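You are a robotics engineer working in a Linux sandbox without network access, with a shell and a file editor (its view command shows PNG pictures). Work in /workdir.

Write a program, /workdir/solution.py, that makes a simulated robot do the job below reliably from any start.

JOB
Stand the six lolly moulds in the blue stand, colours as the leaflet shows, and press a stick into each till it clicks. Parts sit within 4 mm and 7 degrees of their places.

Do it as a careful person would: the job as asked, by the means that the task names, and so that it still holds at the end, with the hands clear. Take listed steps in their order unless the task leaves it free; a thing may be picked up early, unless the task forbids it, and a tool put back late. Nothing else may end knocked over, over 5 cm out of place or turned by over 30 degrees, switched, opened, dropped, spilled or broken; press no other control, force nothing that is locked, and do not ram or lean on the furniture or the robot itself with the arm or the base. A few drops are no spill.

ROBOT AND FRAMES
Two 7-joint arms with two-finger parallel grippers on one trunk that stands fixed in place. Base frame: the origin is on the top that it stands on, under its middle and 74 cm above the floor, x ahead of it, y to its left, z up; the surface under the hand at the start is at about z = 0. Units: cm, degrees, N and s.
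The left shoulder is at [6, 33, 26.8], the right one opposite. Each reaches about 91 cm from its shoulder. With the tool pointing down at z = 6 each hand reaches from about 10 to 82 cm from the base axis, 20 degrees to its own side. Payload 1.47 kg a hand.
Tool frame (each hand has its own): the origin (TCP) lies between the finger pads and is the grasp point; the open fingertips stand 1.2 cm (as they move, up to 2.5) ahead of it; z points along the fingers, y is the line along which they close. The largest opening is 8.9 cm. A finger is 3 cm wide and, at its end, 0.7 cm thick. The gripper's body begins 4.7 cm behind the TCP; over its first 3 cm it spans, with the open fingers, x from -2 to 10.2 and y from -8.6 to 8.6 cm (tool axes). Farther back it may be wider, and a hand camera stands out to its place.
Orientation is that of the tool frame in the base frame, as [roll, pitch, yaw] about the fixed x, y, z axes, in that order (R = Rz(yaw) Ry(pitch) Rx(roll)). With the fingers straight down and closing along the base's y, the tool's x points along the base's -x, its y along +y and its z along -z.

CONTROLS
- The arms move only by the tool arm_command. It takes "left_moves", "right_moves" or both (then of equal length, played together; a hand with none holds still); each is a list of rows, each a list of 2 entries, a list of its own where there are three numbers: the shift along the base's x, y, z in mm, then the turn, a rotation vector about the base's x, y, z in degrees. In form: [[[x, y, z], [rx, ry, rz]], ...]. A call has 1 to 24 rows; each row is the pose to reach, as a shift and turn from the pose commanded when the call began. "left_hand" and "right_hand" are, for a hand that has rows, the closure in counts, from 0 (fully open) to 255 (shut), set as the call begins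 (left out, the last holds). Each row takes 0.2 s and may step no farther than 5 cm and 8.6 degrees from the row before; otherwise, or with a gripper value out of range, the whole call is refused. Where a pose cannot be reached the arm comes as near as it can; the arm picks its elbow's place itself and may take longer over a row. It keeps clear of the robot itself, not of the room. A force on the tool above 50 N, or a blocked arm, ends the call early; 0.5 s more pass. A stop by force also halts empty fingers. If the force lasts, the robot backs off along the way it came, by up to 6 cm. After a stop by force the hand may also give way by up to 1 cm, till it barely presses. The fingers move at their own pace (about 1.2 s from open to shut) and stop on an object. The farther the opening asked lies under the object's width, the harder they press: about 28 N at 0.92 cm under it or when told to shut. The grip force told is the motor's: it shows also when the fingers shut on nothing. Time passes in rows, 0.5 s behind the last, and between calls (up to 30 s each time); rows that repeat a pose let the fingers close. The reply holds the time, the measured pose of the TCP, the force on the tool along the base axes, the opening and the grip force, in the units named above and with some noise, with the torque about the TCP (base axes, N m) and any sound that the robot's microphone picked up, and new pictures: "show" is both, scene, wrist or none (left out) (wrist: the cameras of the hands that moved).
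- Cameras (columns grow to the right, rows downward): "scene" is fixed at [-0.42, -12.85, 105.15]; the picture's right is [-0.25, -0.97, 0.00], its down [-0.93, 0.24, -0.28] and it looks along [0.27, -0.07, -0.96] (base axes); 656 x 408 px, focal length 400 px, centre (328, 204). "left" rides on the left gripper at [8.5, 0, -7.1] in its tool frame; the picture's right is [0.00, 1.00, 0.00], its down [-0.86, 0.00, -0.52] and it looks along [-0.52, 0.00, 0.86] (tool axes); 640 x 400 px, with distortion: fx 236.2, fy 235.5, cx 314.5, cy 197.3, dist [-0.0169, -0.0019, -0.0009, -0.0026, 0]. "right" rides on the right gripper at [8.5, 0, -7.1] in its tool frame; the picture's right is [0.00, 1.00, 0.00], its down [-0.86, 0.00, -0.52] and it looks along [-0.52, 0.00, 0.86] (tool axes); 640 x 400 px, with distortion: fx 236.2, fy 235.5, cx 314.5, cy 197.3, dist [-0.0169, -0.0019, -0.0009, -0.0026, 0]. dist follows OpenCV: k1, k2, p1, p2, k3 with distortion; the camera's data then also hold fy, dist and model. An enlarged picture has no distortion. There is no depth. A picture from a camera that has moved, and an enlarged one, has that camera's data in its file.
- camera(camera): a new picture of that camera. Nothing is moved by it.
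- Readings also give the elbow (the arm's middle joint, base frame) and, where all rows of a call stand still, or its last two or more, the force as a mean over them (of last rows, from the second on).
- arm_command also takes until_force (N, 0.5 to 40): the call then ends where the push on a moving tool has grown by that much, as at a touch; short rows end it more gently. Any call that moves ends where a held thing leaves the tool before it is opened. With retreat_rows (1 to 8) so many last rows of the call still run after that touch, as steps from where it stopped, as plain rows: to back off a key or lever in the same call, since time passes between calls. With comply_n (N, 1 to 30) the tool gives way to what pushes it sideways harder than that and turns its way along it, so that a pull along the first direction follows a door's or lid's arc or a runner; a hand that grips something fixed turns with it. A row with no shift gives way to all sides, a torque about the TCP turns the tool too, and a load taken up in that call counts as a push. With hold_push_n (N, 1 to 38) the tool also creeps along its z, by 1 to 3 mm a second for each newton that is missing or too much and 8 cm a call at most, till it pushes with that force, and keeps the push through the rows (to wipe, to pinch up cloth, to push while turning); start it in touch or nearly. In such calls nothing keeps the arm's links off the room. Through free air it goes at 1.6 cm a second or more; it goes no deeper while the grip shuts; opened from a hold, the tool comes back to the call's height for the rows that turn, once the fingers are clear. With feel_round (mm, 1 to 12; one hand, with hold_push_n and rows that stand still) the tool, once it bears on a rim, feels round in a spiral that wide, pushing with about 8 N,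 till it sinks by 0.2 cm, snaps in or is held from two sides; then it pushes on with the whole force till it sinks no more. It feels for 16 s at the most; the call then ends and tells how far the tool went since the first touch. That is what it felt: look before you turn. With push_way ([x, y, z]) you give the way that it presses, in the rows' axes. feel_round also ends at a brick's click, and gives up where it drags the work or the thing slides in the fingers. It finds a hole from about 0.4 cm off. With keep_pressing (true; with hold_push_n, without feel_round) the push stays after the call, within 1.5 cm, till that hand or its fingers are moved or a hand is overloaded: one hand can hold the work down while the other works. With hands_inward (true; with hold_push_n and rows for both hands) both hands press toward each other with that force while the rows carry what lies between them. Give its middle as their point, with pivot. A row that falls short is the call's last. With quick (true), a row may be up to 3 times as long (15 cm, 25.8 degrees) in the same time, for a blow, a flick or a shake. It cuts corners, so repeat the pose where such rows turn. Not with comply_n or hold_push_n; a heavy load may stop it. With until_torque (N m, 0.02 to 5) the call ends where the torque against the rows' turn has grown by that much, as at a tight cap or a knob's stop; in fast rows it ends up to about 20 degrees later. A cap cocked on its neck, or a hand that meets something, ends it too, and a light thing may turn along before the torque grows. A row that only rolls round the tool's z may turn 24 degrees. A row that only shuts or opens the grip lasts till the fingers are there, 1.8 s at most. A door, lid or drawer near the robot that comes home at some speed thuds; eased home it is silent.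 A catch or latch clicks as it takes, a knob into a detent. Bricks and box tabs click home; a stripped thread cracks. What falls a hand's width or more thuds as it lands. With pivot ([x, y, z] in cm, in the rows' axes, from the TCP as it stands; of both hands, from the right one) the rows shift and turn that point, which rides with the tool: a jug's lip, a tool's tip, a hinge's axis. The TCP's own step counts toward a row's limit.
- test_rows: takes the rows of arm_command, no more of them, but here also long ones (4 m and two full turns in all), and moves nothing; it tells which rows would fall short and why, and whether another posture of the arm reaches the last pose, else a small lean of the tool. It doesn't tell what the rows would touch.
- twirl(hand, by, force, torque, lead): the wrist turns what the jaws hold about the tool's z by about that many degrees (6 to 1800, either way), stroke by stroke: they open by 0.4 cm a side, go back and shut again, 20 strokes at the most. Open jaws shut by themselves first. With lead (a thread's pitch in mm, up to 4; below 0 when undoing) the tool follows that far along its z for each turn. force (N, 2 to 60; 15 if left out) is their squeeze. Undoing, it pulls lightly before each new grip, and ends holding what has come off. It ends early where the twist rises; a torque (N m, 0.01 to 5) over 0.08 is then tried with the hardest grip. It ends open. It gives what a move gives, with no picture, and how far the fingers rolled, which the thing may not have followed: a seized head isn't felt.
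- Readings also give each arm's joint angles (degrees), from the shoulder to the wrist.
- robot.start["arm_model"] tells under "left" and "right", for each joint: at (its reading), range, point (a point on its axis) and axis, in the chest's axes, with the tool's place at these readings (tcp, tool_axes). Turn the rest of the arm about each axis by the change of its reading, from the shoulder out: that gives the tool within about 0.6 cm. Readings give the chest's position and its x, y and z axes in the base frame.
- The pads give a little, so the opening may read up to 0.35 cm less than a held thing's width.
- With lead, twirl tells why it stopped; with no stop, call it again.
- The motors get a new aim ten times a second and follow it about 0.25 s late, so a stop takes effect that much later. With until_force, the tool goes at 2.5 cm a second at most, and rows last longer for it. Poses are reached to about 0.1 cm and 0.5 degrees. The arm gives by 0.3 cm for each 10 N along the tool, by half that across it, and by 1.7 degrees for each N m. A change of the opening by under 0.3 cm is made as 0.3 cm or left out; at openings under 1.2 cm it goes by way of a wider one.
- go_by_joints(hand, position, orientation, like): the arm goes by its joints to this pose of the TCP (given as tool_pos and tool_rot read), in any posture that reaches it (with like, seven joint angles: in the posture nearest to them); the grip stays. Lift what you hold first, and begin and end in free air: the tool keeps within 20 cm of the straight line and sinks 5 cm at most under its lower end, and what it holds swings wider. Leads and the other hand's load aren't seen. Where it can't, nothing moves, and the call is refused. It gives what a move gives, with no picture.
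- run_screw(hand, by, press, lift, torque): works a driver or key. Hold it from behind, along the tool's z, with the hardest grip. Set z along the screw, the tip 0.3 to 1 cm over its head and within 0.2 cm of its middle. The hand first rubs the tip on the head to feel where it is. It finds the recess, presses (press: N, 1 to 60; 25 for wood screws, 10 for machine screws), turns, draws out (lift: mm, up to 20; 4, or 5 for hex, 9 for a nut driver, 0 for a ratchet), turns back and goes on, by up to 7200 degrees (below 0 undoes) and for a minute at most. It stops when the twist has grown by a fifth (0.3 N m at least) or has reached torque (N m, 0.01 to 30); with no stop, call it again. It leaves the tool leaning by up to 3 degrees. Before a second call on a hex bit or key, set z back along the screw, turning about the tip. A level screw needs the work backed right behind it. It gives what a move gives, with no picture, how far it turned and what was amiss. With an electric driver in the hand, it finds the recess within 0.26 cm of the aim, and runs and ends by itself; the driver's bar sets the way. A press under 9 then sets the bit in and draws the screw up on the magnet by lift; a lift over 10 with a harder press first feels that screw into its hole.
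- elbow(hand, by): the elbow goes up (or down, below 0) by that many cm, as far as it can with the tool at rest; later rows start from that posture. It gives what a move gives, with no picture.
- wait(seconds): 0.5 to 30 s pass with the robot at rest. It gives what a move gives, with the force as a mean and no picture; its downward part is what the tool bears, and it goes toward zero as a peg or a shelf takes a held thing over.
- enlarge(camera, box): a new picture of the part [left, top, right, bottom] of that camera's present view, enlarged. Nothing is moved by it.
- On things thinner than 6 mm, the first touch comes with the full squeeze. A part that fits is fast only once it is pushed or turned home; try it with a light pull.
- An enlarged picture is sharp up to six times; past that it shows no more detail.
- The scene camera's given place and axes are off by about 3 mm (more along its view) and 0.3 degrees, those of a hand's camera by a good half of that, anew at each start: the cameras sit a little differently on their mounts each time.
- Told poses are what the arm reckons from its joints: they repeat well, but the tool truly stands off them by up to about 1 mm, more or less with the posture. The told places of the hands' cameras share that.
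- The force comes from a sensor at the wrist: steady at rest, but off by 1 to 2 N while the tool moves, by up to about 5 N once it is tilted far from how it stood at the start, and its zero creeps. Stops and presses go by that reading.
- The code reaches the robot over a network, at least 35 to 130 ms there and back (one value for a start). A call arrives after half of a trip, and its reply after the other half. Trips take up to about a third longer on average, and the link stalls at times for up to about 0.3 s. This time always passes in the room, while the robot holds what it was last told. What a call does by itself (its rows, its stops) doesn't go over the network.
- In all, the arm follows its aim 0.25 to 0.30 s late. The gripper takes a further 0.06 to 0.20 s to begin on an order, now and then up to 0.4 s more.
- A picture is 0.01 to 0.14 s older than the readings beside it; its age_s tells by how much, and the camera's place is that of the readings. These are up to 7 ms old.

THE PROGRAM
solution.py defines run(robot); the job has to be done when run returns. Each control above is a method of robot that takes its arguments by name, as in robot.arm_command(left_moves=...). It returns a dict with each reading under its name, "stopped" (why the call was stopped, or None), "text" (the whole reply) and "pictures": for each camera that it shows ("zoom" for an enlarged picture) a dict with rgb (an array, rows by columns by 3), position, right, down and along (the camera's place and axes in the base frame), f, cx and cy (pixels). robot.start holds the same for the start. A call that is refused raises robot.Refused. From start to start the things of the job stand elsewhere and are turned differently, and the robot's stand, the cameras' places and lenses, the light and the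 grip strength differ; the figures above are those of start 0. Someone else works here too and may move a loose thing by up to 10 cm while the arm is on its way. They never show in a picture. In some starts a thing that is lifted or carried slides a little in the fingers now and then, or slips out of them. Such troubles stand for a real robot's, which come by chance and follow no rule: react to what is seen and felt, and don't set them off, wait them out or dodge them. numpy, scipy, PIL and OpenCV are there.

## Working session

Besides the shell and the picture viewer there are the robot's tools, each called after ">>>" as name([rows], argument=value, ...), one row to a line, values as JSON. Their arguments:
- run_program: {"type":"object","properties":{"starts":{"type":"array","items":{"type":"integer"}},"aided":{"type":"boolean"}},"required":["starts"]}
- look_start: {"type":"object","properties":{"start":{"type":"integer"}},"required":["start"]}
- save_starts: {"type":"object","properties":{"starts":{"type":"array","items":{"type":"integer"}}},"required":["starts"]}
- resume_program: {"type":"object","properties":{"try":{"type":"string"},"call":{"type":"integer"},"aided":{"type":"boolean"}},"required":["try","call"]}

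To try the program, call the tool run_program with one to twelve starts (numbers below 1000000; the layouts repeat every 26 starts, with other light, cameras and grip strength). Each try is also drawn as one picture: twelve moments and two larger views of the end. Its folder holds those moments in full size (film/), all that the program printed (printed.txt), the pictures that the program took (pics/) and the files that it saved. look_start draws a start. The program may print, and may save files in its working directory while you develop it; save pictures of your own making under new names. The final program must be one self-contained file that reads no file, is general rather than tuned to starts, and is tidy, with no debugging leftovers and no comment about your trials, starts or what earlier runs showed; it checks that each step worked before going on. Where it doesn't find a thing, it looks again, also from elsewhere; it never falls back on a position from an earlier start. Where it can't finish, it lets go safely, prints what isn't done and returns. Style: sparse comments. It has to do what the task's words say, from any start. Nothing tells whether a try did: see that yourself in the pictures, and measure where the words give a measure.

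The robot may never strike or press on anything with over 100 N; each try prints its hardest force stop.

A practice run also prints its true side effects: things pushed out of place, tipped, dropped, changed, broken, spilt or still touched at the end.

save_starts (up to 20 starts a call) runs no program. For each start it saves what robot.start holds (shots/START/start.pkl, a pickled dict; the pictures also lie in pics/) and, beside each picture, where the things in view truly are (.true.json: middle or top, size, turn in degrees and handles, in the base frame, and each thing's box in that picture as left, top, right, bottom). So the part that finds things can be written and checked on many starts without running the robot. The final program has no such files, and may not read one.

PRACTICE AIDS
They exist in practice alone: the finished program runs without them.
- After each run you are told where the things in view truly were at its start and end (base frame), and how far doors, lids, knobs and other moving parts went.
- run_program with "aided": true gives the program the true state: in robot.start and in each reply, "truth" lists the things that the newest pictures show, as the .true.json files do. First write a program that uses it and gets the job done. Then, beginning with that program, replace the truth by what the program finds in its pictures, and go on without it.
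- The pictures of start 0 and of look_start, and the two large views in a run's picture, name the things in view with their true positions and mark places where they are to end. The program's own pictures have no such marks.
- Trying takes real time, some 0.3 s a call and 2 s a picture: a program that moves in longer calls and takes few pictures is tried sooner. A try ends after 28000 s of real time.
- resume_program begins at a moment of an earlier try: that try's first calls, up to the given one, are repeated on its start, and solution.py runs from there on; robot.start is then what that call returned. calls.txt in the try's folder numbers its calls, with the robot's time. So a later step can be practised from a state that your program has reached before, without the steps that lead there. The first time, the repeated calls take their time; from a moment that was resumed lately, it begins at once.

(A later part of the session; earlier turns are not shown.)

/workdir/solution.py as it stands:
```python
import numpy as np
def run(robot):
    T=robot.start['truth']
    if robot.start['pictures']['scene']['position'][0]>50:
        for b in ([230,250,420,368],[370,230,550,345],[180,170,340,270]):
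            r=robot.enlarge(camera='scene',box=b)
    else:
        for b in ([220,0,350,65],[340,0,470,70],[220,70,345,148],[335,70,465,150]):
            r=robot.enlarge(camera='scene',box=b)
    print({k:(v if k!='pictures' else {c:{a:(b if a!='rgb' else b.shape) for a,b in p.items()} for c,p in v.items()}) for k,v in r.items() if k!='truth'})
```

>>> run_program(starts=[2,5], aided=true)

```text
start 2: the program ran to its end; ended at 0 s after 3 calls; force stops 0; side effects: none; picture: runs/004_start2/film.png
truly, at the start (base frame, cm): lolly stand middle [40.6, -20.5, 1.8], turned -144.0 degrees; carrot lolly mould middle [27.7, 2.8, 4.5], turned 139.0 degrees; mango lolly mould middle [22.1, -16.2, 4.0], turned 130.0 degrees; berry lolly mould middle [19.8, 14.7, 4.5], turned -65.0 degrees; carrot lolly mould middle [15.6, 8.6, 4.5], turned -49.0 degrees; mango lolly mould middle [9.8, 2.5, 4.5], turned 66.0 degrees; berry lolly mould middle [21.3, 0.7, 4.5], turned 77.0 degrees; lolly stick middle [56.4, -27.0, 6.0], turned -45.0 degrees; lolly stick middle [57.7, -35.5, 2.6], turned -164.0 degrees; lolly stick middle [67.0, -37.6, 6.0], turned -45.0 degrees; lolly stick middle [41.6, -38.3, 2.1], turned -85.0 degrees; lolly stick middle [52.8, -41.3, 2.5], turned -106.0 degrees; lolly stick middle [60.0, -44.7, 6.0], turned -45.0 degrees; smoothie lollies leaflet middle [60.2, -0.9, 13.3], turned -42.0 degrees; white stick tray middle [58.2, -35.9, 3.1], turned -45.0 degrees; white mould tray middle [19.5, 4.5, 0.7], turned -45.0 degrees
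truly, at the end (base frame, cm): lolly stand middle [40.6, -20.5, 1.8], turned -144.0 degrees; carrot lolly mould middle [27.7, 2.8, 4.5], turned 139.0 degrees; mango lolly mould middle [22.1, -16.2, 4.0], turned 130.0 degrees; berry lolly mould middle [19.8, 14.7, 4.5], turned -65.0 degrees; carrot lolly mould middle [15.6, 8.6, 4.5], turned -49.0 degrees; mango lolly mould middle [9.8, 2.5, 4.5], turned 66.0 degrees; berry lolly mould middle [21.3, 0.7, 4.5], turned 77.0 degrees; lolly stick middle [56.4, -27.0, 6.0], turned -45.0 degrees; lolly stick middle [57.7, -35.5, 2.6], turned -164.0 degrees; lolly stick middle [67.0, -37.6, 6.0], turned -45.0 degrees; lolly stick middle [41.6, -38.3, 2.1], turned -85.0 degrees; lolly stick middle [52.8, -41.3, 2.5], turned -106.0 degrees; lolly stick middle [60.0, -44.7, 6.0], turned -45.0 degrees; smoothie lollies leaflet middle [60.2, -0.9, 13.3], turned -42.0 degrees; white stick tray middle [58.2, -35.9, 3.1], turned -45.0 degrees; white mould tray middle [19.5, 4.5, 0.7], turned -45.0 degrees
{'stopped': None, 'text': '4.08 times; it has an f, cx and cy of its own', '4.08 times; it has an f, cx and cy of its own': '', 'pictures': {'zoom': {'position': array([ 67.06, -97.72,  35.92]), 'right': array([0.9531, 0.3027, 0.    ]), 'down': array([ 0.0802, -0.2526, -0.9642]), 'along': array([-0.2919,  0.919 , -0.265 ]), 'f': 2286.8, 'cx': 605.4, 'cy': 138.7, 'age_s': 0.026, 'rgb': (408, 656, 3)}}}

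start 5: the program ran to its end; ended at 0 s after 4 calls; force stops 0; side effects: none; picture: runs/004_start5/film.png
truly, at the start (base frame, cm): lolly stand middle [36.8, -28.7, 1.8], turned -90.0 degrees; carrot lolly mould middle [40.8, -1.5, 4.5], turned -90.0 degrees; mango lolly mould middle [43.6, -10.5, 4.5], turned 128.0 degrees; berry lolly mould middle [40.8, 6.0, 4.5], turned -90.0 degrees; carrot lolly mould middle [35.5, -2.3, 4.5], turned 90.0 degrees; mango lolly mould middle [28.7, 2.1, 4.5], turned -178.0 degrees; berry lolly mould middle [20.4, -0.4, 4.0], turned 103.0 degrees; lolly stick middle [37.0, -54.2, 2.6], turned -180.0 degrees; lolly stick middle [36.5, -66.2, 2.6], turned -98.0 degrees; lolly stick middle [32.5, -46.2, 2.6], turned 177.0 degrees; lolly stick middle [27.3, -49.5, 2.5], turned -141.0 degrees; lolly stick middle [28.3, -59.5, 2.6], turned -2.0 degrees; lolly stick middle [29.2, -63.9, 6.0], turned -93.0 degrees; white mould tray middle [35.8, -1.5, 0.7], turned -90.0 degrees; smoothie lollies leaflet middle [60.2, -29.1, 13.3], turned -93.0 degrees; white stick tray middle [34.6, -56.6, 3.1], turned -93.0 degrees
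truly, at the end (base frame, cm): lolly stand middle [36.8, -28.7, 1.8], turned -90.0 degrees; carrot lolly mould middle [40.8, -1.5, 4.5], turned -90.0 degrees; mango lolly mould middle [43.6, -10.5, 4.5], turned 128.0 degrees; berry lolly mould middle [40.8, 6.0, 4.5], turned -90.0 degrees; carrot lolly mould middle [35.5, -2.3, 4.5], turned 90.0 degrees; mango lolly mould middle [28.7, 2.1, 4.5], turned -178.0 degrees; berry lolly mould middle [20.4, -0.4, 4.0], turned 103.0 degrees; lolly stick middle [37.0, -54.2, 2.6], turned -180.0 degrees; lolly stick middle [36.5, -66.2, 2.6], turned -98.0 degrees; lolly stick middle [32.5, -46.2, 2.6], turned 177.0 degrees; lolly stick middle [27.3, -49.5, 2.5], turned -141.0 degrees; lolly stick middle [28.3, -59.5, 2.6], turned -2.0 degrees; lolly stick middle [29.2, -63.9, 6.0], turned -93.0 degrees; white mould tray middle [35.8, -1.5, 0.7], turned -90.0 degrees; smoothie lollies leaflet middle [60.2, -29.1, 13.3], turned -93.0 degrees; white stick tray middle [34.6, -56.6, 3.1], turned -93.0 degrees
{'stopped': None, 'text': '5.05 times; it has an f, cx and cy of its own', '5.05 times; it has an f, cx and cy of its own': '', 'pictures': {'zoom': {'position': array([  8.16, -24.8 , 107.57]), 'right': array([-0.0321, -0.9995,  0.    ]), 'down': array([-0.963 ,  0.0309, -0.2677]), 'along': array([ 0.2675, -0.0086, -0.9635]), 'f': 2828.3, 'cx': -35.3, 'cy': 678.3, 'age_s': 0.043, 'rgb': (408, 656, 3)}}}
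```

```bash
cd /workdir; ls runs/004_start2 runs/004_start2/pics runs/004_start5/pics; cat > mont.py <<'E'
import sys
from PIL import Image
out=sys.argv[1]; n=int(sys.argv[2]); fs=sys.argv[3:]
ims=[Image.open(f).convert('RGB') for f in fs]
w=max(i.width for i in ims);h=max(i.height for i in ims)
im=Image.new('RGB',(w*n,h*((len(ims)+n-1)//n)))
for k,i in enumerate(ims): im.paste(i,((k%n)*w,(k//n)*h))
im.save(out)
E
python3 mont.py viz/a.png 2 runs/004_start5/pics/*zoom*.png;python3 mont.py viz/b.png 2 runs/004_start2/pics/*zoom*.png
```

```text
runs/004_start2:
calls.txt
film
film.png
pics
printed.txt
solution.py

runs/004_start2/pics:
000_left.json
000_left.png
000_right.json
000_right.png
000_scene.json
000_scene.png
001_zoom.json
001_zoom.png
002_zoom.json
002_zoom.png
003_zoom.json
003_zoom.png

runs/004_start5/pics:
000_left.json
000_left.png
000_right.json
000_right.png
000_scene.json
000_scene.png
001_zoom.json
001_zoom.png
002_zoom.json
002_zoom.png
003_zoom.json
003_zoom.png
004_zoom.json
004_zoom.png
```

View /workdir/viz/a.png

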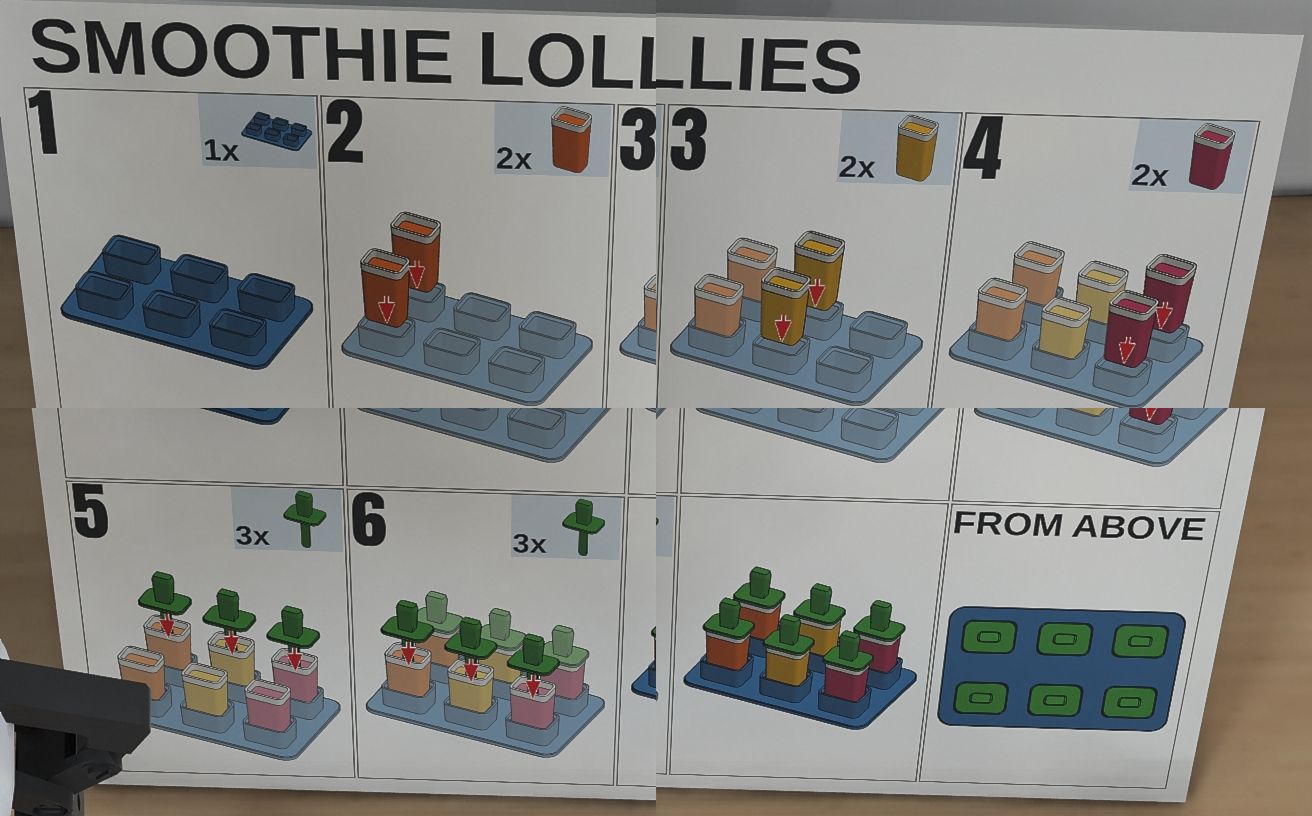

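View /workdir/viz/b.png

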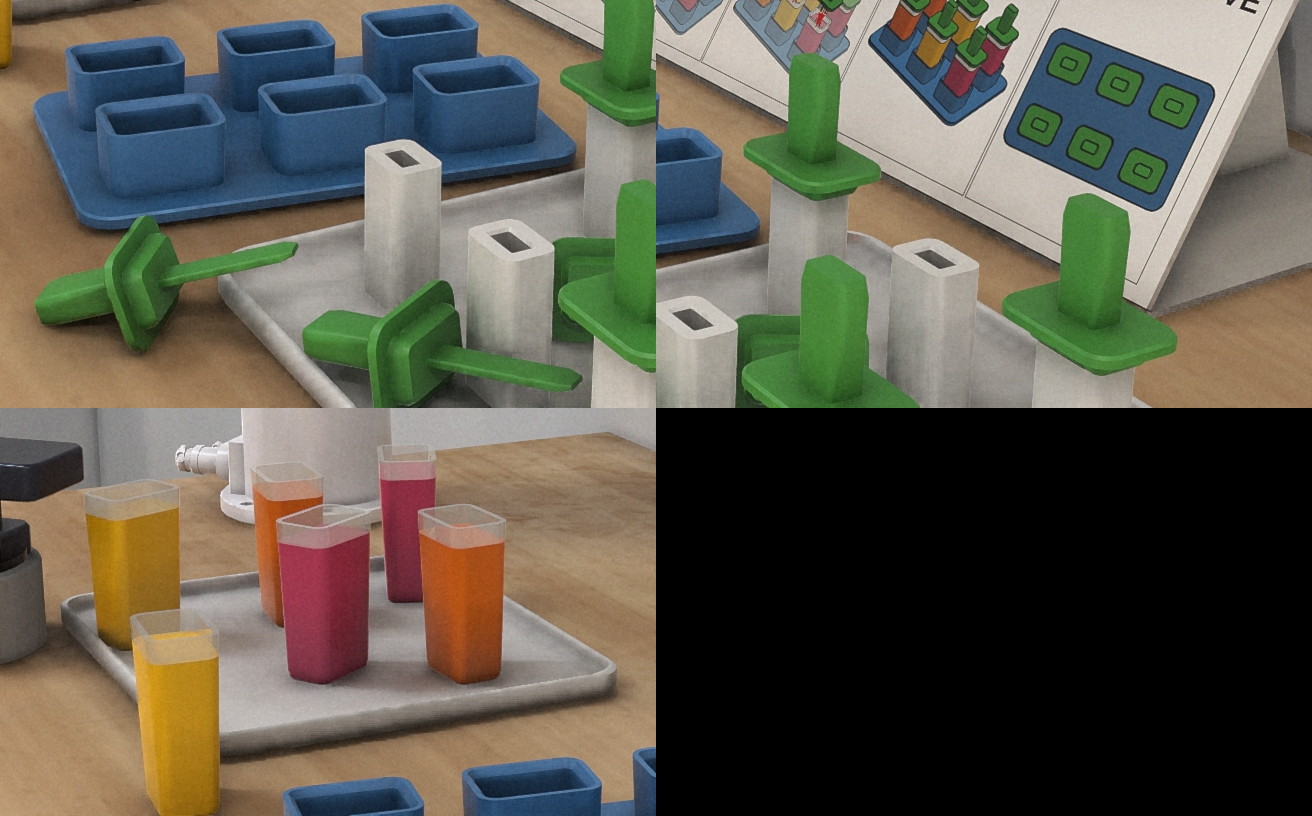

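View /workdir/runs/004_start2/film.png

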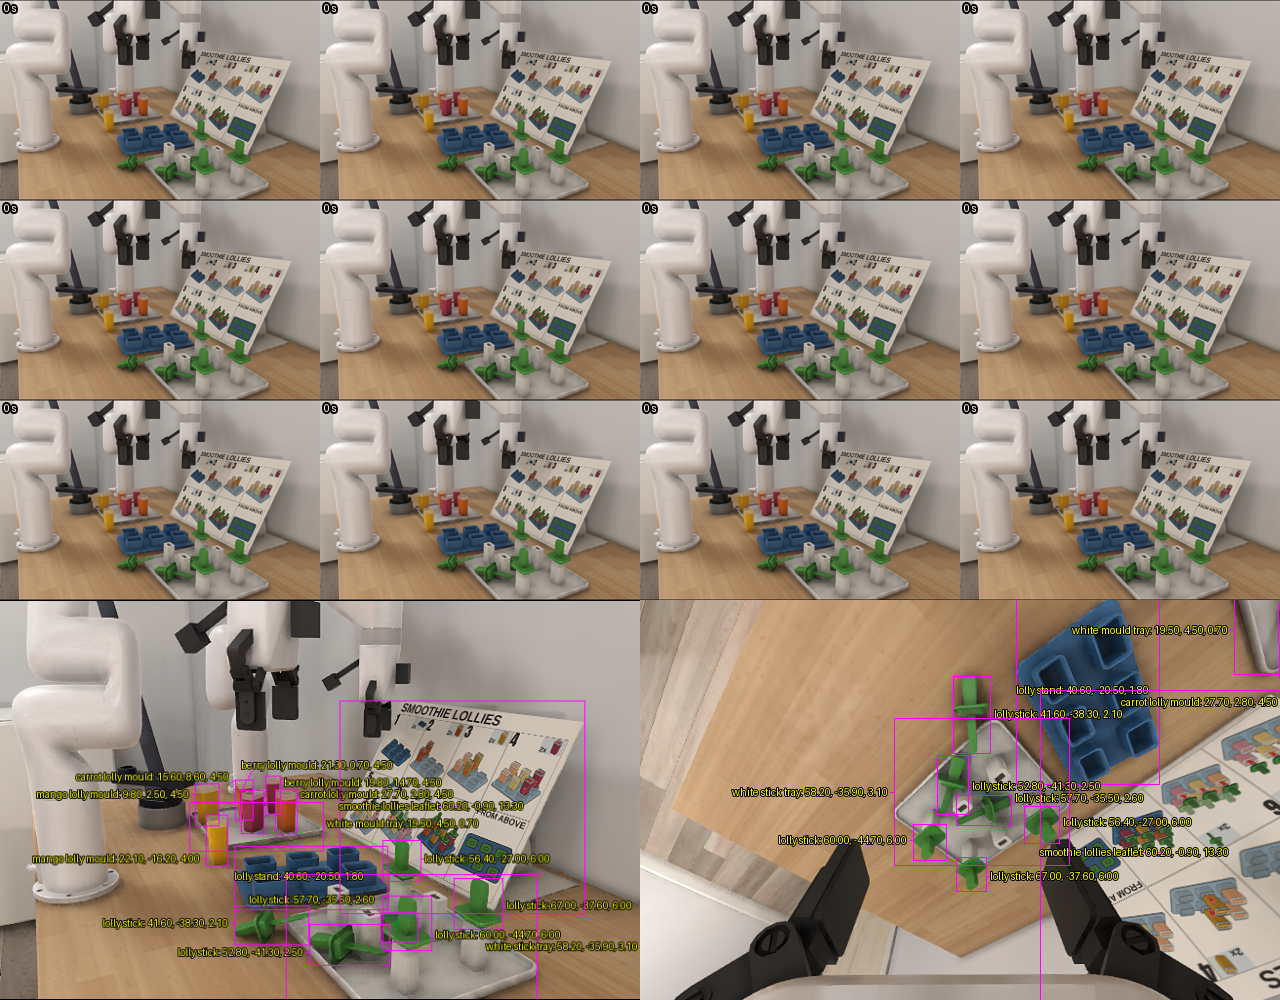

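```bash
cd /workdir; ls runs/004_start2/film; cat runs/004_start2/calls.txt; cat shots/2/pics/000_right.true.json | head -c 1500; python3 -c "import scipy,cv2,numpy;print(scipy.__version__,cv2.__version__,numpy.__version__)"; pip list 2>/dev/null | head -50; free -g
```

```text
00_0s.png
01_0s.png
02_0s.png
03_0s.png
04_0s.png
05_0s.png
06_0s.png
07_0s.png
08_0s.png
09_0s.png
10_0s.png
11_0s.png
1 0.1 s enlarge
2 0.1 s enlarge
3 0.2 s enlarge
{"time_s": 0.0, "things": [{"name": "lolly stand", "centre": [40.6, -20.5, 1.8], "size": [22.4, 14.0, 3.6], "yaw": -144.0, "tilt": 0, "foot_top_z": [0.0, 3.6], "box": [375, -3, 519, 184]}, {"name": "carrot lolly mould", "centre": [27.7, 2.8, 4.5], "size": [4.4, 3.1, 8.0], "yaw": 139.0, "tilt": 0, "foot_top_z": [0.5, 8.5], "box": [637, 4, 647, 26]}, {"name": "mango lolly mould", "centre": [22.1, -16.2, 4.0], "size": [4.4, 3.1, 8.0], "yaw": 130.0, "tilt": 0, "foot_top_z": [0.0, 8.0]}, {"name": "berry lolly mould", "centre": [19.8, 14.7, 4.5], "size": [4.4, 3.1, 8.0], "yaw": -65.0, "tilt": 0, "foot_top_z": [0.5, 8.5]}, {"name": "carrot lolly mould", "centre": [15.6, 8.6, 4.5], "size": [4.4, 3.1, 8.0], "yaw": -49.0, "tilt": 0, "foot_top_z": [0.5, 8.5]}, {"name": "mango lolly mould", "centre": [9.8, 2.5, 4.5], "size": [4.4, 3.1, 8.0], "yaw": 66.0, "tilt": 0, "foot_top_z": [0.5, 8.5]}, {"name": "berry lolly mould", "centre": [21.3, 0.7, 4.5], "size": [4.4, 3.1, 8.0], "yaw": 77.0, "tilt": 0, "foot_top_z": [0.5, 8.5]}, {"name": "lolly stick", "centre": [56.4, -27.0, 6.0], "size": [5.0, 3.7, 10.2], "yaw": -45.0, "tilt": 0, "foot_top_z": [0.9, 11.1], "box": [383, 206, 419, 243]}, {"name": "lolly stick", "centre": [57.7, -35.5, 2.6], "size": [5.0, 3.7, 10.2], "yaw": -164.0, "tilt": 109, "foot_top_z": [-0.8, 6.1], "box": [316, 195, 371, 225]},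 {"name": "lolly stick", "centre": [67.0, -37.6, 6.0], "size": [5.0, 3.7, 10.2], "yaw": -45.0, "tilt": 0, "foot_top_z": [0.9, 11.1], "box": [316, 21.16.1 4.12.0 2.3.5
               total        used        free      shared  buff/cache   available
Mem:               3           0           3           0           0           3
Swap:              0           0           0
```

```bash
mkdir -p /workdir/dev; cd /workdir; cat > dev/base0.py <<'E'
import numpy as np, pickle
from scipy.spatial.transform import Rotation as Rot, Slerp
SH={'left':np.array([6,33.]),'right':np.array([6,-33.])}
def Rz(a): return Rot.from_euler('z',a,degrees=True).as_matrix()
def Ry(a): return Rot.from_euler('y',a,degrees=True).as_matrix()
def Rx(a): return Rot.from_euler('x',a,degrees=True).as_matrix()
def down(yaw): return Rz(yaw)@np.diag([1.,-1,-1])
def wrap(a,p=360): return (a+p/2)%p-p/2
class B:
    def __init__(s,robot): s.r=robot; s.st=dict(robot.start); s.log=[]
    def up(s,r):
        s.st.update(r); return r
    def pose(s,h): return np.array(s.st[h+'_tool_pos'],float),Rot.from_euler('xyz',s.st[h+'_tool_rot'],degrees=True).as_matrix()
    def az(s,h,p): d=np.array(p[:2])-SH[h]; return np.degrees(np.arctan2(d[1],d[0]))
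    def play(s,h,poses,grip=None,**kw):
        for i in range(0,len(poses),20):
            p0,R0=s.pose(h)
            rows=[[((p-p0)*10).tolist(),Rot.from_matrix(R@R0.T).as_rotvec(degrees=True).tolist()] for p,R in poses[i:i+20]]
            a={h+'_moves':rows}
            if grip is not None: a[h+'_hand']=int(grip)
            r=s.up(s.r.arm_command(**a,**kw))
            if r['stopped']: print('STOP',r['stopped']); return r
        return r
    def line(s,h,p,R=None,grip=None,step=4.,**kw):
        p0,R0=s.pose(h); p=np.array(p,float)
        if R is None: R=R0
        rv=Rot.from_matrix(R@R0.T).as_rotvec()
        n=int(max(np.linalg.norm(p-p0)/step,np.degrees(np.linalg.norm(rv))/7.5))+1
        return s.play(h,[(p0+(p-p0)*t,Rot.from_rotvec(rv*t).as_matrix()@R0) for t in np.arange(1,n+1)/n],grip,**kw)
    def goto(s,h,p,yaw,tilt=0,grip=None):
        p0,R0=s.pose(h); p=np.array(p,float)
        y0=np.degrees(np.arctan2(-R0[0,1],R0[1,1]))+180
        t0=np.degrees(np.arcsin(R0[2,0]))
        a0,a1=s.az(h,p0),s.az(h,p); r0,r1=np.linalg.norm(p0[:2]-SH[h]),np.linalg.norm(p[:2]-SH[h])
        y0=a0+wrap(y0-a0); y1=a1+wrap(yaw-a1)
        n=int(max(np.hypot(np.hypot(np.radians(a1-a0)*max(r0,r1),r1-r0),p[2]-p0[2])/4,np.hypot(y1-y0,tilt-t0)/7.5))+1
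        P=[]
        for t in np.arange(1,n+1)/n:
            a=np.radians(a0+(a1-a0)*t); r=r0+(r1-r0)*t
            P.append((np.array([*(SH[h]+r*np.array([np.cos(a),np.sin(a)])),p0[2]+(p[2]-p0[2])*t]),down(y0+(y1-y0)*t)@Ry(-(t0+(tilt-t0)*t))))
        return s.play(h,P,grip)
    def grip(s,h,g,n=1):
        p,R=s.pose(h); return s.play(h,[(p,R)]*n,g)
    def show(s,h,tag=''):
        print(tag,h,s.st[h+'_tool_pos'],s.st[h+'_tool_rot'],'w',s.st[h+'_width'],'ff',s.st[h+'_finger_force'],'F',s.st[h+'_contact_force'],'q',s.st[h+'_joint angles'])
    def zoom(s,h,pt,rad):
        p,R=s.pose(h); c=R.T@(np.array(pt)-p)-[8.5,0,-7.1]
        z=c@[-.517,0,.856]; u=314.5+236*c[1]/z; v=197+236*(c@[-.856,0,-.517])/z; k=236*rad/z
        k=max(k,34)
        box=[int(max(0,u-1.6*k)),int(max(0,v-k)),int(min(640,u+1.6*k)),int(min(400,v+k))]
        return s.r.enlarge(camera=h,box=box)
E
cat dev/base0.py > solution.py; cat >> solution.py <<'E'
def run(robot):
    b=B(robot)
    r=b.goto('left',[30,30,35],0); print(r['text'])
    b.goto('right',[22,-56,35],0); b.show('right')
    robot.camera(camera='right')
    b.goto('right',[33,-56,20],0); b.show('right')
    robot.camera(camera='right')
    for c in ([37,-54.2,2.6],[36.5,-66.2,2.6],[32.5,-46.2,2.6],[27.3,-49.5,2.5],[28.3,-59.5,2.6]):
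        b.zoom('right',c,7)
    b.goto('right',[33,-56,20],-90); b.show('right')
    robot.camera(camera='right')
    for c in ([37,-54.2,2.6],[36.5,-66.2,2.6],[32.5,-46.2,2.6],[27.3,-49.5,2.5],[28.3,-59.5,2.6]):
        b.zoom('right',c,7)
    b.goto('right',[31,-28.7,20],0); b.show('right')
    robot.camera(camera='right')
    b.zoom('right',[36.8,-28.7,3],8)
    b.goto('right',[34,-2,22],0); b.show('right')
    robot.camera(camera='right')
    b.zoom('right',[38,-2,6],7)
    b.goto('right',[30,-10,25],0); b.show('right')
    Rl=np.array([[0,0,1.],[-1,0,0],[0,-1,0]]).T
    for g in (0,50,100,150,200,230,255):
        r=b.grip('right',g); b.show('right',g)
    print(r['text'])
    r=robot.test_rows(left_moves=[[[0,-100,0],[-60,0,0]]]); print(r)
E
```

```text
(no output)
```

>>> run_program(starts=[5], aided=true)

```text
start 5: the program ran to its end; ended at 32 s after 34 calls; force stops 0; side effects: none; picture: runs/005_start5/film.png
truly, at the start (base frame, cm): lolly stand middle [36.8, -28.7, 1.8], turned -90.0 degrees; carrot lolly mould middle [40.8, -1.5, 4.5], turned -90.0 degrees; mango lolly mould middle [43.6, -10.5, 4.5], turned 128.0 degrees; berry lolly mould middle [40.8, 6.0, 4.5], turned -90.0 degrees; carrot lolly mould middle [35.5, -2.3, 4.5], turned 90.0 degrees; mango lolly mould middle [28.7, 2.1, 4.5], turned -178.0 degrees; berry lolly mould middle [20.4, -0.4, 4.0], turned 103.0 degrees; lolly stick middle [37.0, -54.2, 2.6], turned -180.0 degrees; lolly stick middle [36.5, -66.2, 2.6], turned -98.0 degrees; lolly stick middle [32.5, -46.2, 2.6], turned 177.0 degrees; lolly stick middle [27.3, -49.5, 2.5], turned -141.0 degrees; lolly stick middle [28.3, -59.5, 2.6], turned -2.0 degrees; lolly stick middle [29.2,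 -63.9, 6.0], turned -93.0 degrees; white mould tray middle [35.8, -1.5, 0.7], turned -90.0 degrees; smoothie lollies leaflet middle [60.2, -29.1, 13.3], turned -93.0 degrees; white stick tray middle [34.6, -56.6, 3.1], turned -93.0 degrees
truly, at the end (base frame, cm): lolly stand middle [36.8, -28.7, 1.8], turned -90.0 degrees; carrot lolly mould middle [40.8, -1.5, 4.5], turned -90.0 degrees; mango lolly mould middle [43.6, -10.5, 4.5], turned 128.0 degrees; berry lolly mould middle [40.8, 6.0, 4.5], turned -90.0 degrees; carrot lolly mould middle [35.5, -2.3, 4.5], turned 90.0 degrees; mango lolly mould middle [28.7, 2.1, 4.5], turned -178.0 degrees; berry lolly mould middle [20.4, -0.4, 4.0], turned 103.0 degrees; lolly stick middle [37.0, -54.2, 2.6], turned -180.0 degrees; lolly stick middle [36.5, -66.2, 2.6], turned -98.0 degrees; lolly stick middle [32.5, -46.2, 2.6], turned 177.0 degrees; lolly stick middle [27.3, -49.5, 2.5], turned -141.0 degrees; lolly stick middle [28.3, -59.5, 2.6], turned -2.0 degrees; lolly stick middle [29.2, -63.9, 6.0], turned -93.0 degrees; white mould tray middle [35.8, -1.5, 0.7], turned -90.0 degrees; smoothie lollies leaflet middle [60.2, -29.1, 13.3], turned -93.0 degrees
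1, -0.26]
right_ft_torque: [0.0, -0.01, 0.0]
right_width: 0.0
right_finger_force: 21.9
right_joint angles: [4.9, -34.1, 32.4, 139.3, 18.7, 71.1, 26.5]
right_elbow: [-6.91, -31.29, 53.6]
right joints allow a turn about the tool's z of: [180.0, -290.0]
chest position: [-0.01, 0.01, 26.8]
chest axes: [[1.0, 0.0, 0.0], [0.0, 1.0, 0.0], [0.0, 0.0, 1.0]]
{'stopped': None, 'text': 'every row is in reach', 'every row is in reach': '', 'truth': [{'name': 'lolly stand', 'centre': [36.8, -28.7, 1.8], 'size': [22.4, 14.0, 3.6], 'yaw': -90.0, 'tilt': 0, 'foot_top_z': [0.0, 3.6]}, {'name': 'carrot lolly mould', 'centre': [40.8, -1.5, 4.5], 'size': [4.4, 3.1, 8.0], 'yaw': -90.0, 'tilt': 0, 'foot_top_z': [0.5, 8.5]}, {'name': 'mango lolly mould', 'centre': [43.6, -10.5, 4.5], 'size': [4.4, 3.1, 8.0], 'yaw': 128.0, 'tilt': 0, 'foot_top_z': [0.5, 8.5]}, {'name': 'berry lolly mould', 'centre': [40.8, 6.0, 4.5], 'size': [4.4, 3.1, 8.0], 'yaw': -90.0, 'tilt': 0, 'foot_top_z': [0.5, 8.5]}, {'name': 'carrot lolly mould', 'centre': [35.5, -2.3, 4.5], 'size': [4.4, 3.1, 8.0], 'yaw': 90.0, 'tilt': 0, 'foot_top_z': [0.5, 8.5]}, {'name': 'mango lolly mould', 'centre': [28.7, 2.1, 4.5], 'size': [4.4, 3.1, 8.0], 'yaw': -178.0, 'tilt': 0, 'foot_top_z': [0.5, 8.5]}, {'name': 'berry lolly mould', 'centre': [20.4, -0.4, 4.0], 'size': [4.4, 3.1, 8.0], 'yaw': 103.0, 'tilt': 0, 'foot_top_z': [0.0, 8.0]}, {'name': 'lolly stick', 'centre': [37.0, -54.2, 2.6], 'size': [5.0, 3.7, 10.2], 'yaw': -180.0, 'tilt': 109, 'foot_top_z': [-0.8, 6.1]}, {'name': 'lolly stick', 'centre': [36.5, -66.2, 2.6], 'size': [5.0, 3.7, 10.2], 'yaw': -98.0, 'tilt': 109, 'foot_top_z': [-0.8, 6.1]}, {'name': 'lolly stick', 'centre': [32.5, -46.2, 2.6], 'size': [5.0, 3.7, 10.2], 'yaw': 177.0, 'tilt': 107, 'foot_top_z': [-0.7, 5.9]}, {'name':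 'lolly stick', 'centre': [27.3, -49.5, 2.5], 'size': [5.0, 3.7, 10.2], 'yaw': -141.0, 'tilt': 98, 'foot_top_z': [0.0, 5.0]}, {'name': 'lolly stick', 'centre': [28.3, -59.5, 2.6], 'size': [5.0, 3.7, 10.2], 'yaw': -2.0, 'tilt': 71, 'foot_top_z': [-1.5, 6.6]}, {'name': 'lolly stick', 'centre': [29.2, -63.9, 6.0], 'size': [5.0, 3.7, 10.2], 'yaw': -93.0, 'tilt': 0, 'foot_top_z': [0.9, 11.1]}, {'name': 'white mould tray', 'centre': [35.8, -1.5, 0.7], 'size': [25.0, 22.0, 1.3], 'yaw': -90.0, 'tilt': 0, 'foot_top_z': [0.0, 1.3]}, {'name': 'smoothie lollies leaflet', 'centre': [60.2, -29.1, 13.3], 'size': [42.0, 19.3, 26.5], 'yaw': -93.0, 'tilt': 0, 'foot_top_z': [0.0, 26.5]}], 'pictures': {}}
```

```bash
cd /workdir; head -c 5000 runs/005_start5/printed.txt | grep -v truth | cut -c1-220; ls runs/005_start5/pics | grep png | tr '\n' ' '; cd runs/005_start5/pics; python3 /workdir/mont.py /workdir/viz/a.png 2 $(ls *.png | grep -v ^000 | head -6)
```

```text
clock: 6.1
left_tool_pos: [30.0, 30.0, 35.01]
left_tool_rot: [-179.9, 0.3, 0.1]
left_contact_force: [0.4, -0.1, 0.0]
left_ft_torque: [0.02, 0.05, 0.0]
left_width: 8.88
left_finger_force: 0.0
left_joint angles: [5.7, -45.7, 0.9, 134.1, 0.6, 91.9, 6.4]
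left_elbow: [-11.19, 34.6, 50.99]
right_tool_pos: [6.84, -73.03, 29.7]
right_tool_rot: [180.0, 0.0, 180.0]
right_contact_force: [0.0, 0.1, -0.3]
right_ft_torque: [-0.01, 0.0, 0.0]
right_width: 8.88
right_finger_force: 0.1
right_joint angles: [-79.7, -15.3, -8.0, 121.3, -2.2, 73.9, 93.1]
right_elbow: [4.8, -30.4, 56.39]
left joints allow a turn about the tool's z of: [290.0, -270.0]
chest position: [-0.01, 0.01, 26.8]
chest axes: [[1.0, 0.0, 0.0], [0.0, 1.0, 0.0], [0.0, 0.0, 1.0]]
 right [22.01, -56.05, 35.03] [-179.8, 0.1, -0.2] w 8.88 ff 0.0 F [-0.6, 0.2, 0.2] q [-36.4, -39.3, -12.4, 129.8, -7.7, 89.1, -45.8]
 right [32.99, -55.97, 19.91] [-180.0, 0.3, 0.3] w 8.88 ff 0.1 F [-0.2, -0.4, -0.6] q [-30.5, -20.6, -9.2, 142.1, -4.0, 58.5, -37.3]
 right [32.99, -56.03, 20.07] [179.9, -0.2, -90.2] w 8.88 ff 0.1 F [0.0, -0.3, -0.4] q [-43.8, -20.6, 3.2, 142.1, 1.0, 58.4, 48.9]
 right [30.92, -28.7, 20.01] [179.8, -0.3, 0.1] w 8.88 ff 0.1 F [-0.4, 0.0, 0.1] q [-5.1, -46.0, 13.5, 158.3, 10.2, 67.0, 0.3]
 right [34.11, -1.98, 22.0] [-179.8, 0.4, 0.0] w 8.88 ff 0.1 F [0.3, 0.0, -0.1] q [-0.5, -13.0, 45.3, 127.8, 10.9, 62.0, 39.0]
 right [29.93, -10.02, 24.97] [-179.5, -0.3, 0.0] w 8.88 ff 0.0 F [0.1, 0.1, 0.6] q [5.0, -34.4, 32.3, 139.5, 18.9, 71.0, 26.4]
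0 right [29.97, -10.0, 24.98] [-179.7, -0.1, 0.0] w 8.88 ff 0.1 F [-0.2, -0.1, -0.2] q [4.9, -34.1, 32.4, 139.2, 18.7, 71.2, 26.5]
50 right [29.97, -10.0, 24.97] [-179.7, -0.1, 0.0] w 7.2 ff 0.0 F [-0.3, -0.2, -0.2] q [4.9, -34.1, 32.4, 139.2, 18.7, 71.2, 26.5]
100 right [29.97, -10.0, 24.97] [-179.7, -0.1, 0.0] w 5.4 ff 0.0 F [-0.2, -0.2, -0.3] q [4.9, -34.1, 32.4, 139.2, 18.7, 71.2, 26.5]
150 right [29.97, -10.0, 24.96] [-179.7, -0.1, 0.0] w 3.69 ff 0.0 F [-0.2, -0.2, -0.3] q [4.9, -34.1, 32.4, 139.2, 18.7, 71.2, 26.5]
200 right [29.97, -10.0, 24.96] [-179.7, -0.1, 0.0] w 1.89 ff 0.1 F [-0.1, -0.1, -0.2] q [4.9, -34.1, 32.4, 139.2, 18.7, 71.2, 26.5]
230 right [29.97, -10.0, 24.95] [-179.7, -0.1, 0.0] w 0.81 ff 0.0 F [-0.2, -0.1, -0.2] q [4.9, -34.1, 32.4, 139.3, 18.7, 71.2, 26.5]
255 right [29.97, -10.0, 24.95] [-179.7, -0.1, 0.0] w 0.0 ff 21.9 F [-0.1, 0.0, -0.2] q [4.9, -34.1, 32.4, 139.3, 18.7, 71.1, 26.5]
clock: 32.4
left_tool_pos: [29.94, 29.98, 35.0]
left_tool_rot: [-179.9, 0.3, -0.1]
left_contact_force: [0.2, -0.1, 0.2]
left_mean force: [0.13, -0.1, 0.18]
left_ft_torque: [0.03, 0.02, 0.0]
left_width: 8.88
left_finger_force: 0.1
left_joint angles: [5.8, -45.8, 0.9, 134.1, 0.6, 92.0, 6.3]
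left_elbow: [-11.3, 34.7, 51.0]
right_tool_pos: [29.97, -10.0, 24.95]
right_tool_rot: [-179.7, -0.1, 0.0]
right_contact_force: [-0.1, 0.0, -0.2]
right_mean force: [-0.2, -0.11, -0.26]
right_ft_torque: [0.0, -0.01, 0.0]
right_width: 0.0
right_finger_force: 21.9
right_joint angles: [4.9, -34.1, 32.4, 139.3, 18.7, 71.1, 26.5]
right_elbow: [-6.91, -31.29, 53.6]
right joints allow a turn about the tool's z of: [180.0, -290.0]
chest position: [-0.01, 0.01, 26.8]
chest axes: [[1.0, 0.0, 0.0], [0.0, 1.0, 0.0], [0.0, 0.0, 1.0]]
000_left.png 000_right.png 000_scene.png 007_right.png 009_right.png 010_zoom.png 011_zoom.png 012_zoom.png 013_zoom.png 014_zoom.png 017_right.png 018_zoom.png 019_zoom.png 020_zoom.png 021_zoom.png 022_zoom.png 024_right.png 025_zoom.png 028_right.png 029_zoom.png 
```

View /workdir/viz/a.png

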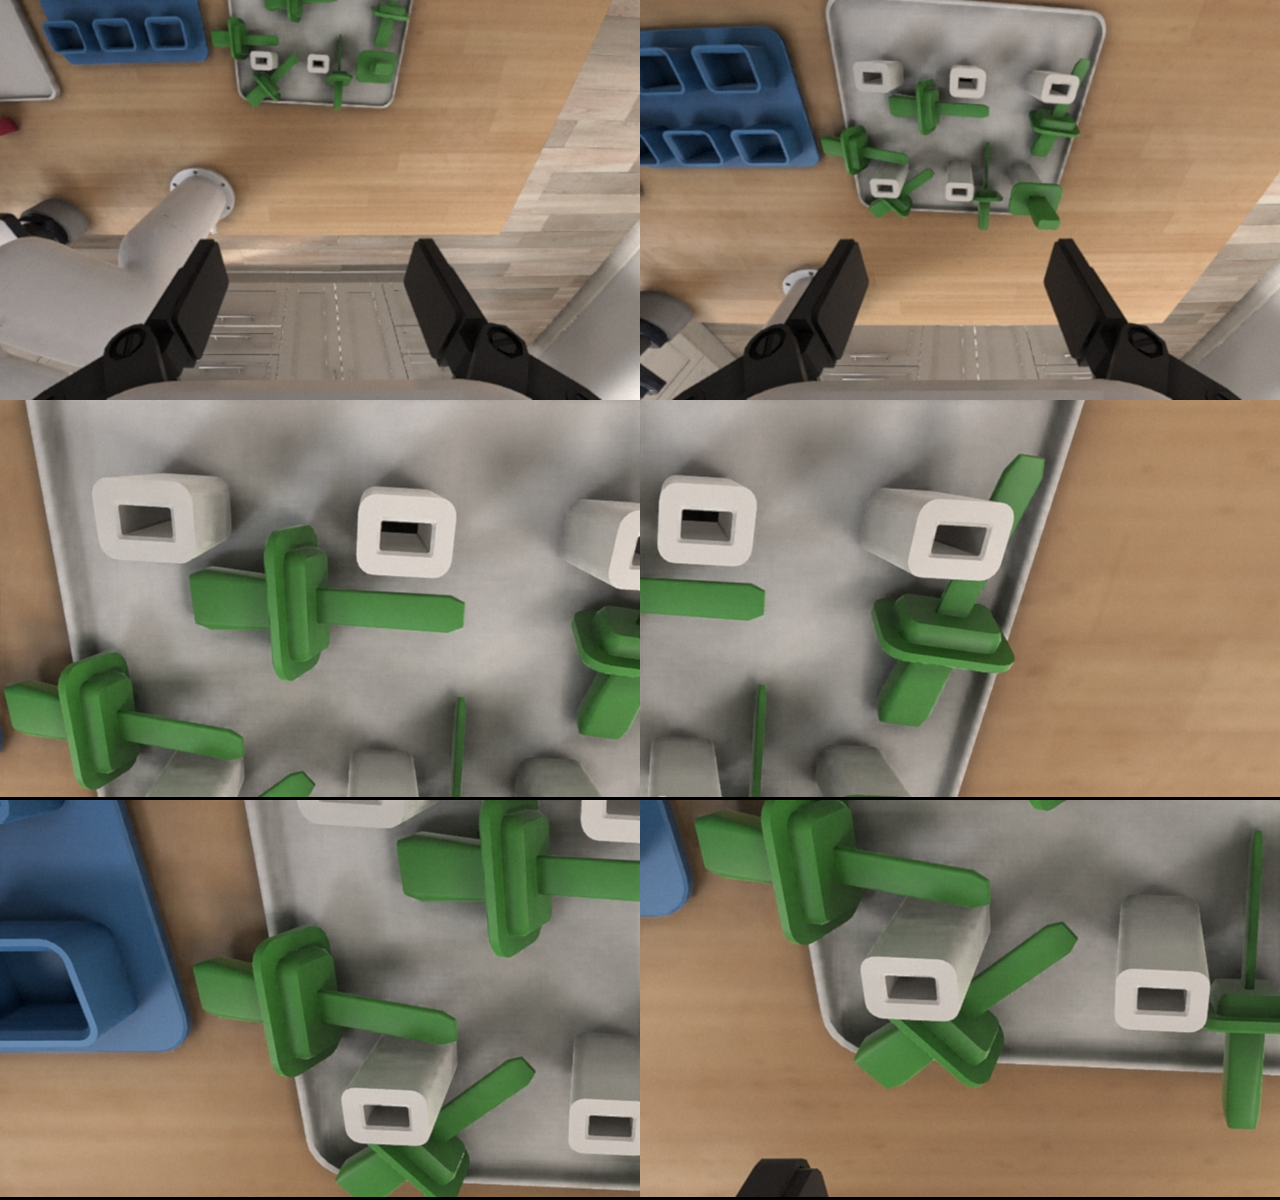

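```bash
cd /workdir/runs/005_start5/pics; python3 /workdir/mont.py /workdir/viz/a.png 2 024_right.png 025_zoom.png 028_right.png 029_zoom.png 018_zoom.png 022_zoom.png; cat 025_zoom.json 024_right.json
```

```text
{"position": [39.29, -28.64, 27.17], "right": [0.0012, -1.0, 0.0015], "down": [-0.859, -0.0003, 0.5121], "along": [-0.5121, -0.0019, -0.859], "f": 533.6, "cx": 319.7, "cy": 451.8, "age_s": 0.031}{"position": [39.28, -28.63, 27.18], "right": [0.0016, -1.0, 0.0019], "down": [-0.8592, -0.0004, 0.5117], "along": [-0.5117, -0.0025, -0.8592], "f": 236.2, "cx": 314.5, "cy": 197.3, "fy": 235.5, "dist": [-0.0169, -0.0019, -0.0009, -0.0026, 0], "model": "radial", "age_s": 0.048}
```

View /workdir/viz/a.png

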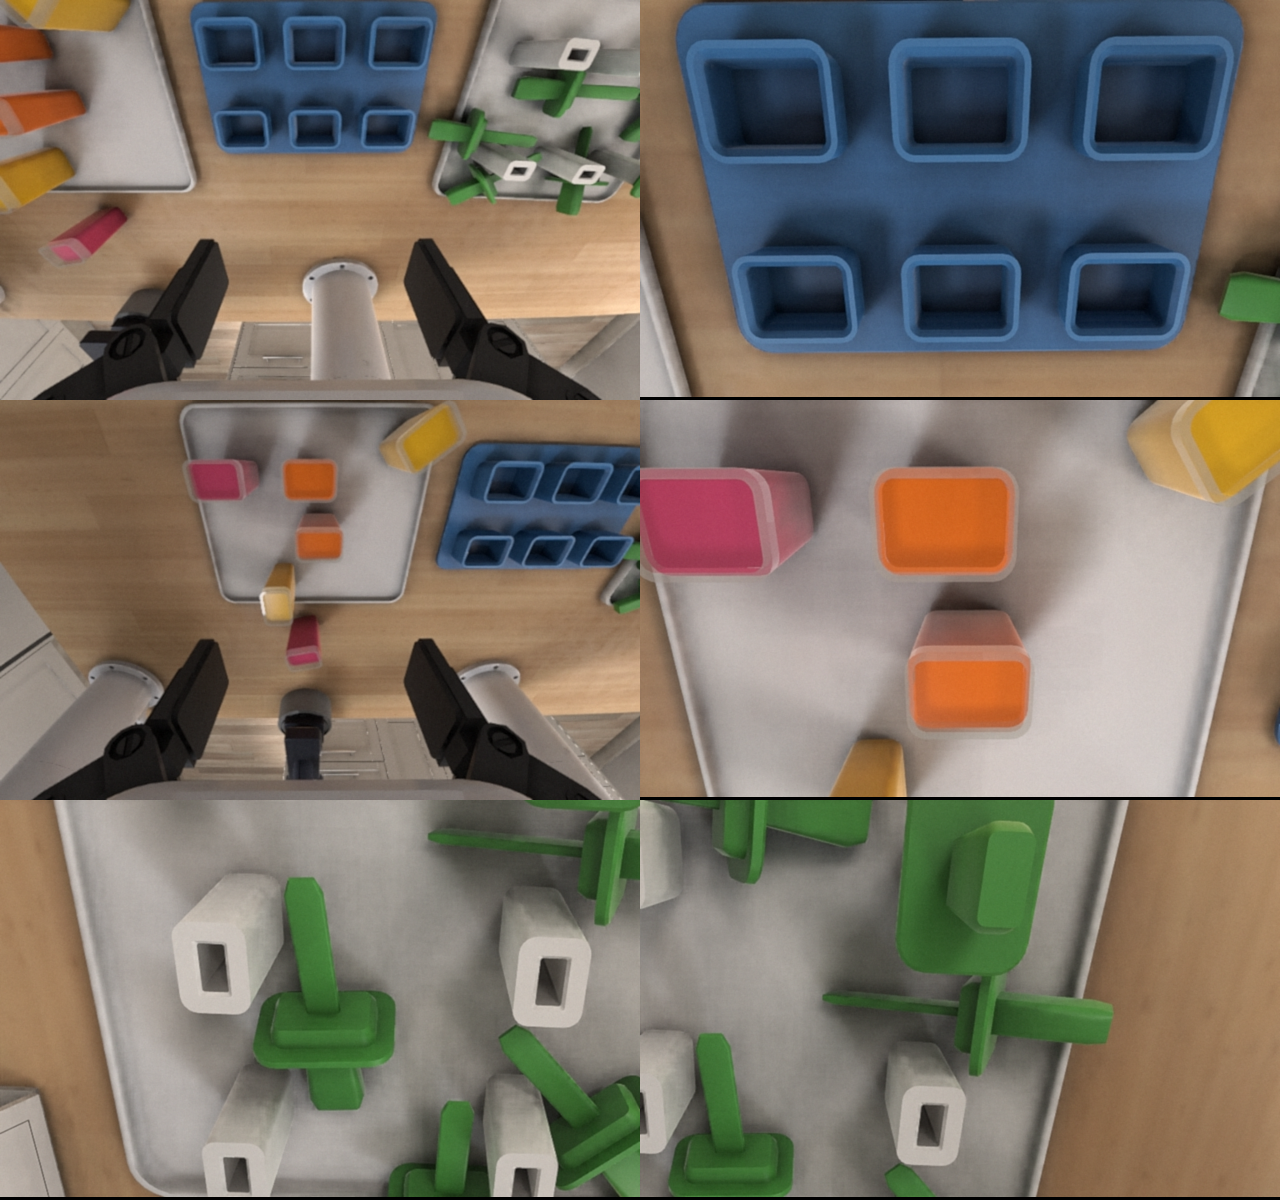

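```bash
cd /workdir; cat dev/base0.py > solution.py; cat >> solution.py <<'E'
def cnt(w): return int(round((8.95-w)/8.95*255))
def run(robot):
    b=B(robot)
    b.goto('left',[32,12,30],90); b.show('left')
    RL=Rx(-59)@down(90)
    b.line('left',np.array([32,-0.5,25.6]),RL); b.show('left'); print(b.st['left_elbow'])
    b.goto('right',[32,-16,22],0); b.show('right')
    def pic(): robot.enlarge(camera='left',box=[170,90,470,277])
    robot.camera(camera='left')
    pic()
    b.goto('right',[32,-16,22],-90)
    for g in (0,100,180,255):
        b.grip('right',g); b.show('right',g); pic()
    robot.camera(camera='left'); robot.camera(camera='scene')
    b.goto('right',[29.2,-63.9,22],-93,grip=cnt(2.4))
    b.goto('right',[29.2,-63.9,14],-93); b.show('right')
    r=b.line('right',[29.2,-63.9,8],until_force=3); b.show('right')
    p,R=b.pose('right'); b.line('right',p+[0,0,.5]); b.grip('right',255); b.show('right'); robot.camera(camera='right')
    b.line('right',p+[0,0,12]); b.show('right')
    b.goto('right',[32,-14,27],0); b.show('right'); robot.camera(camera='right')
    for yaw in (0,-90):
        b.goto('right',[32,-14,25],yaw); b.grip('right',255,3); b.show('right'); b.zoom('left',[32,-14,19.5],6.5)
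    b.zoom('right',[32,-14,19.5],6)
E
```

```text
(no output)
```

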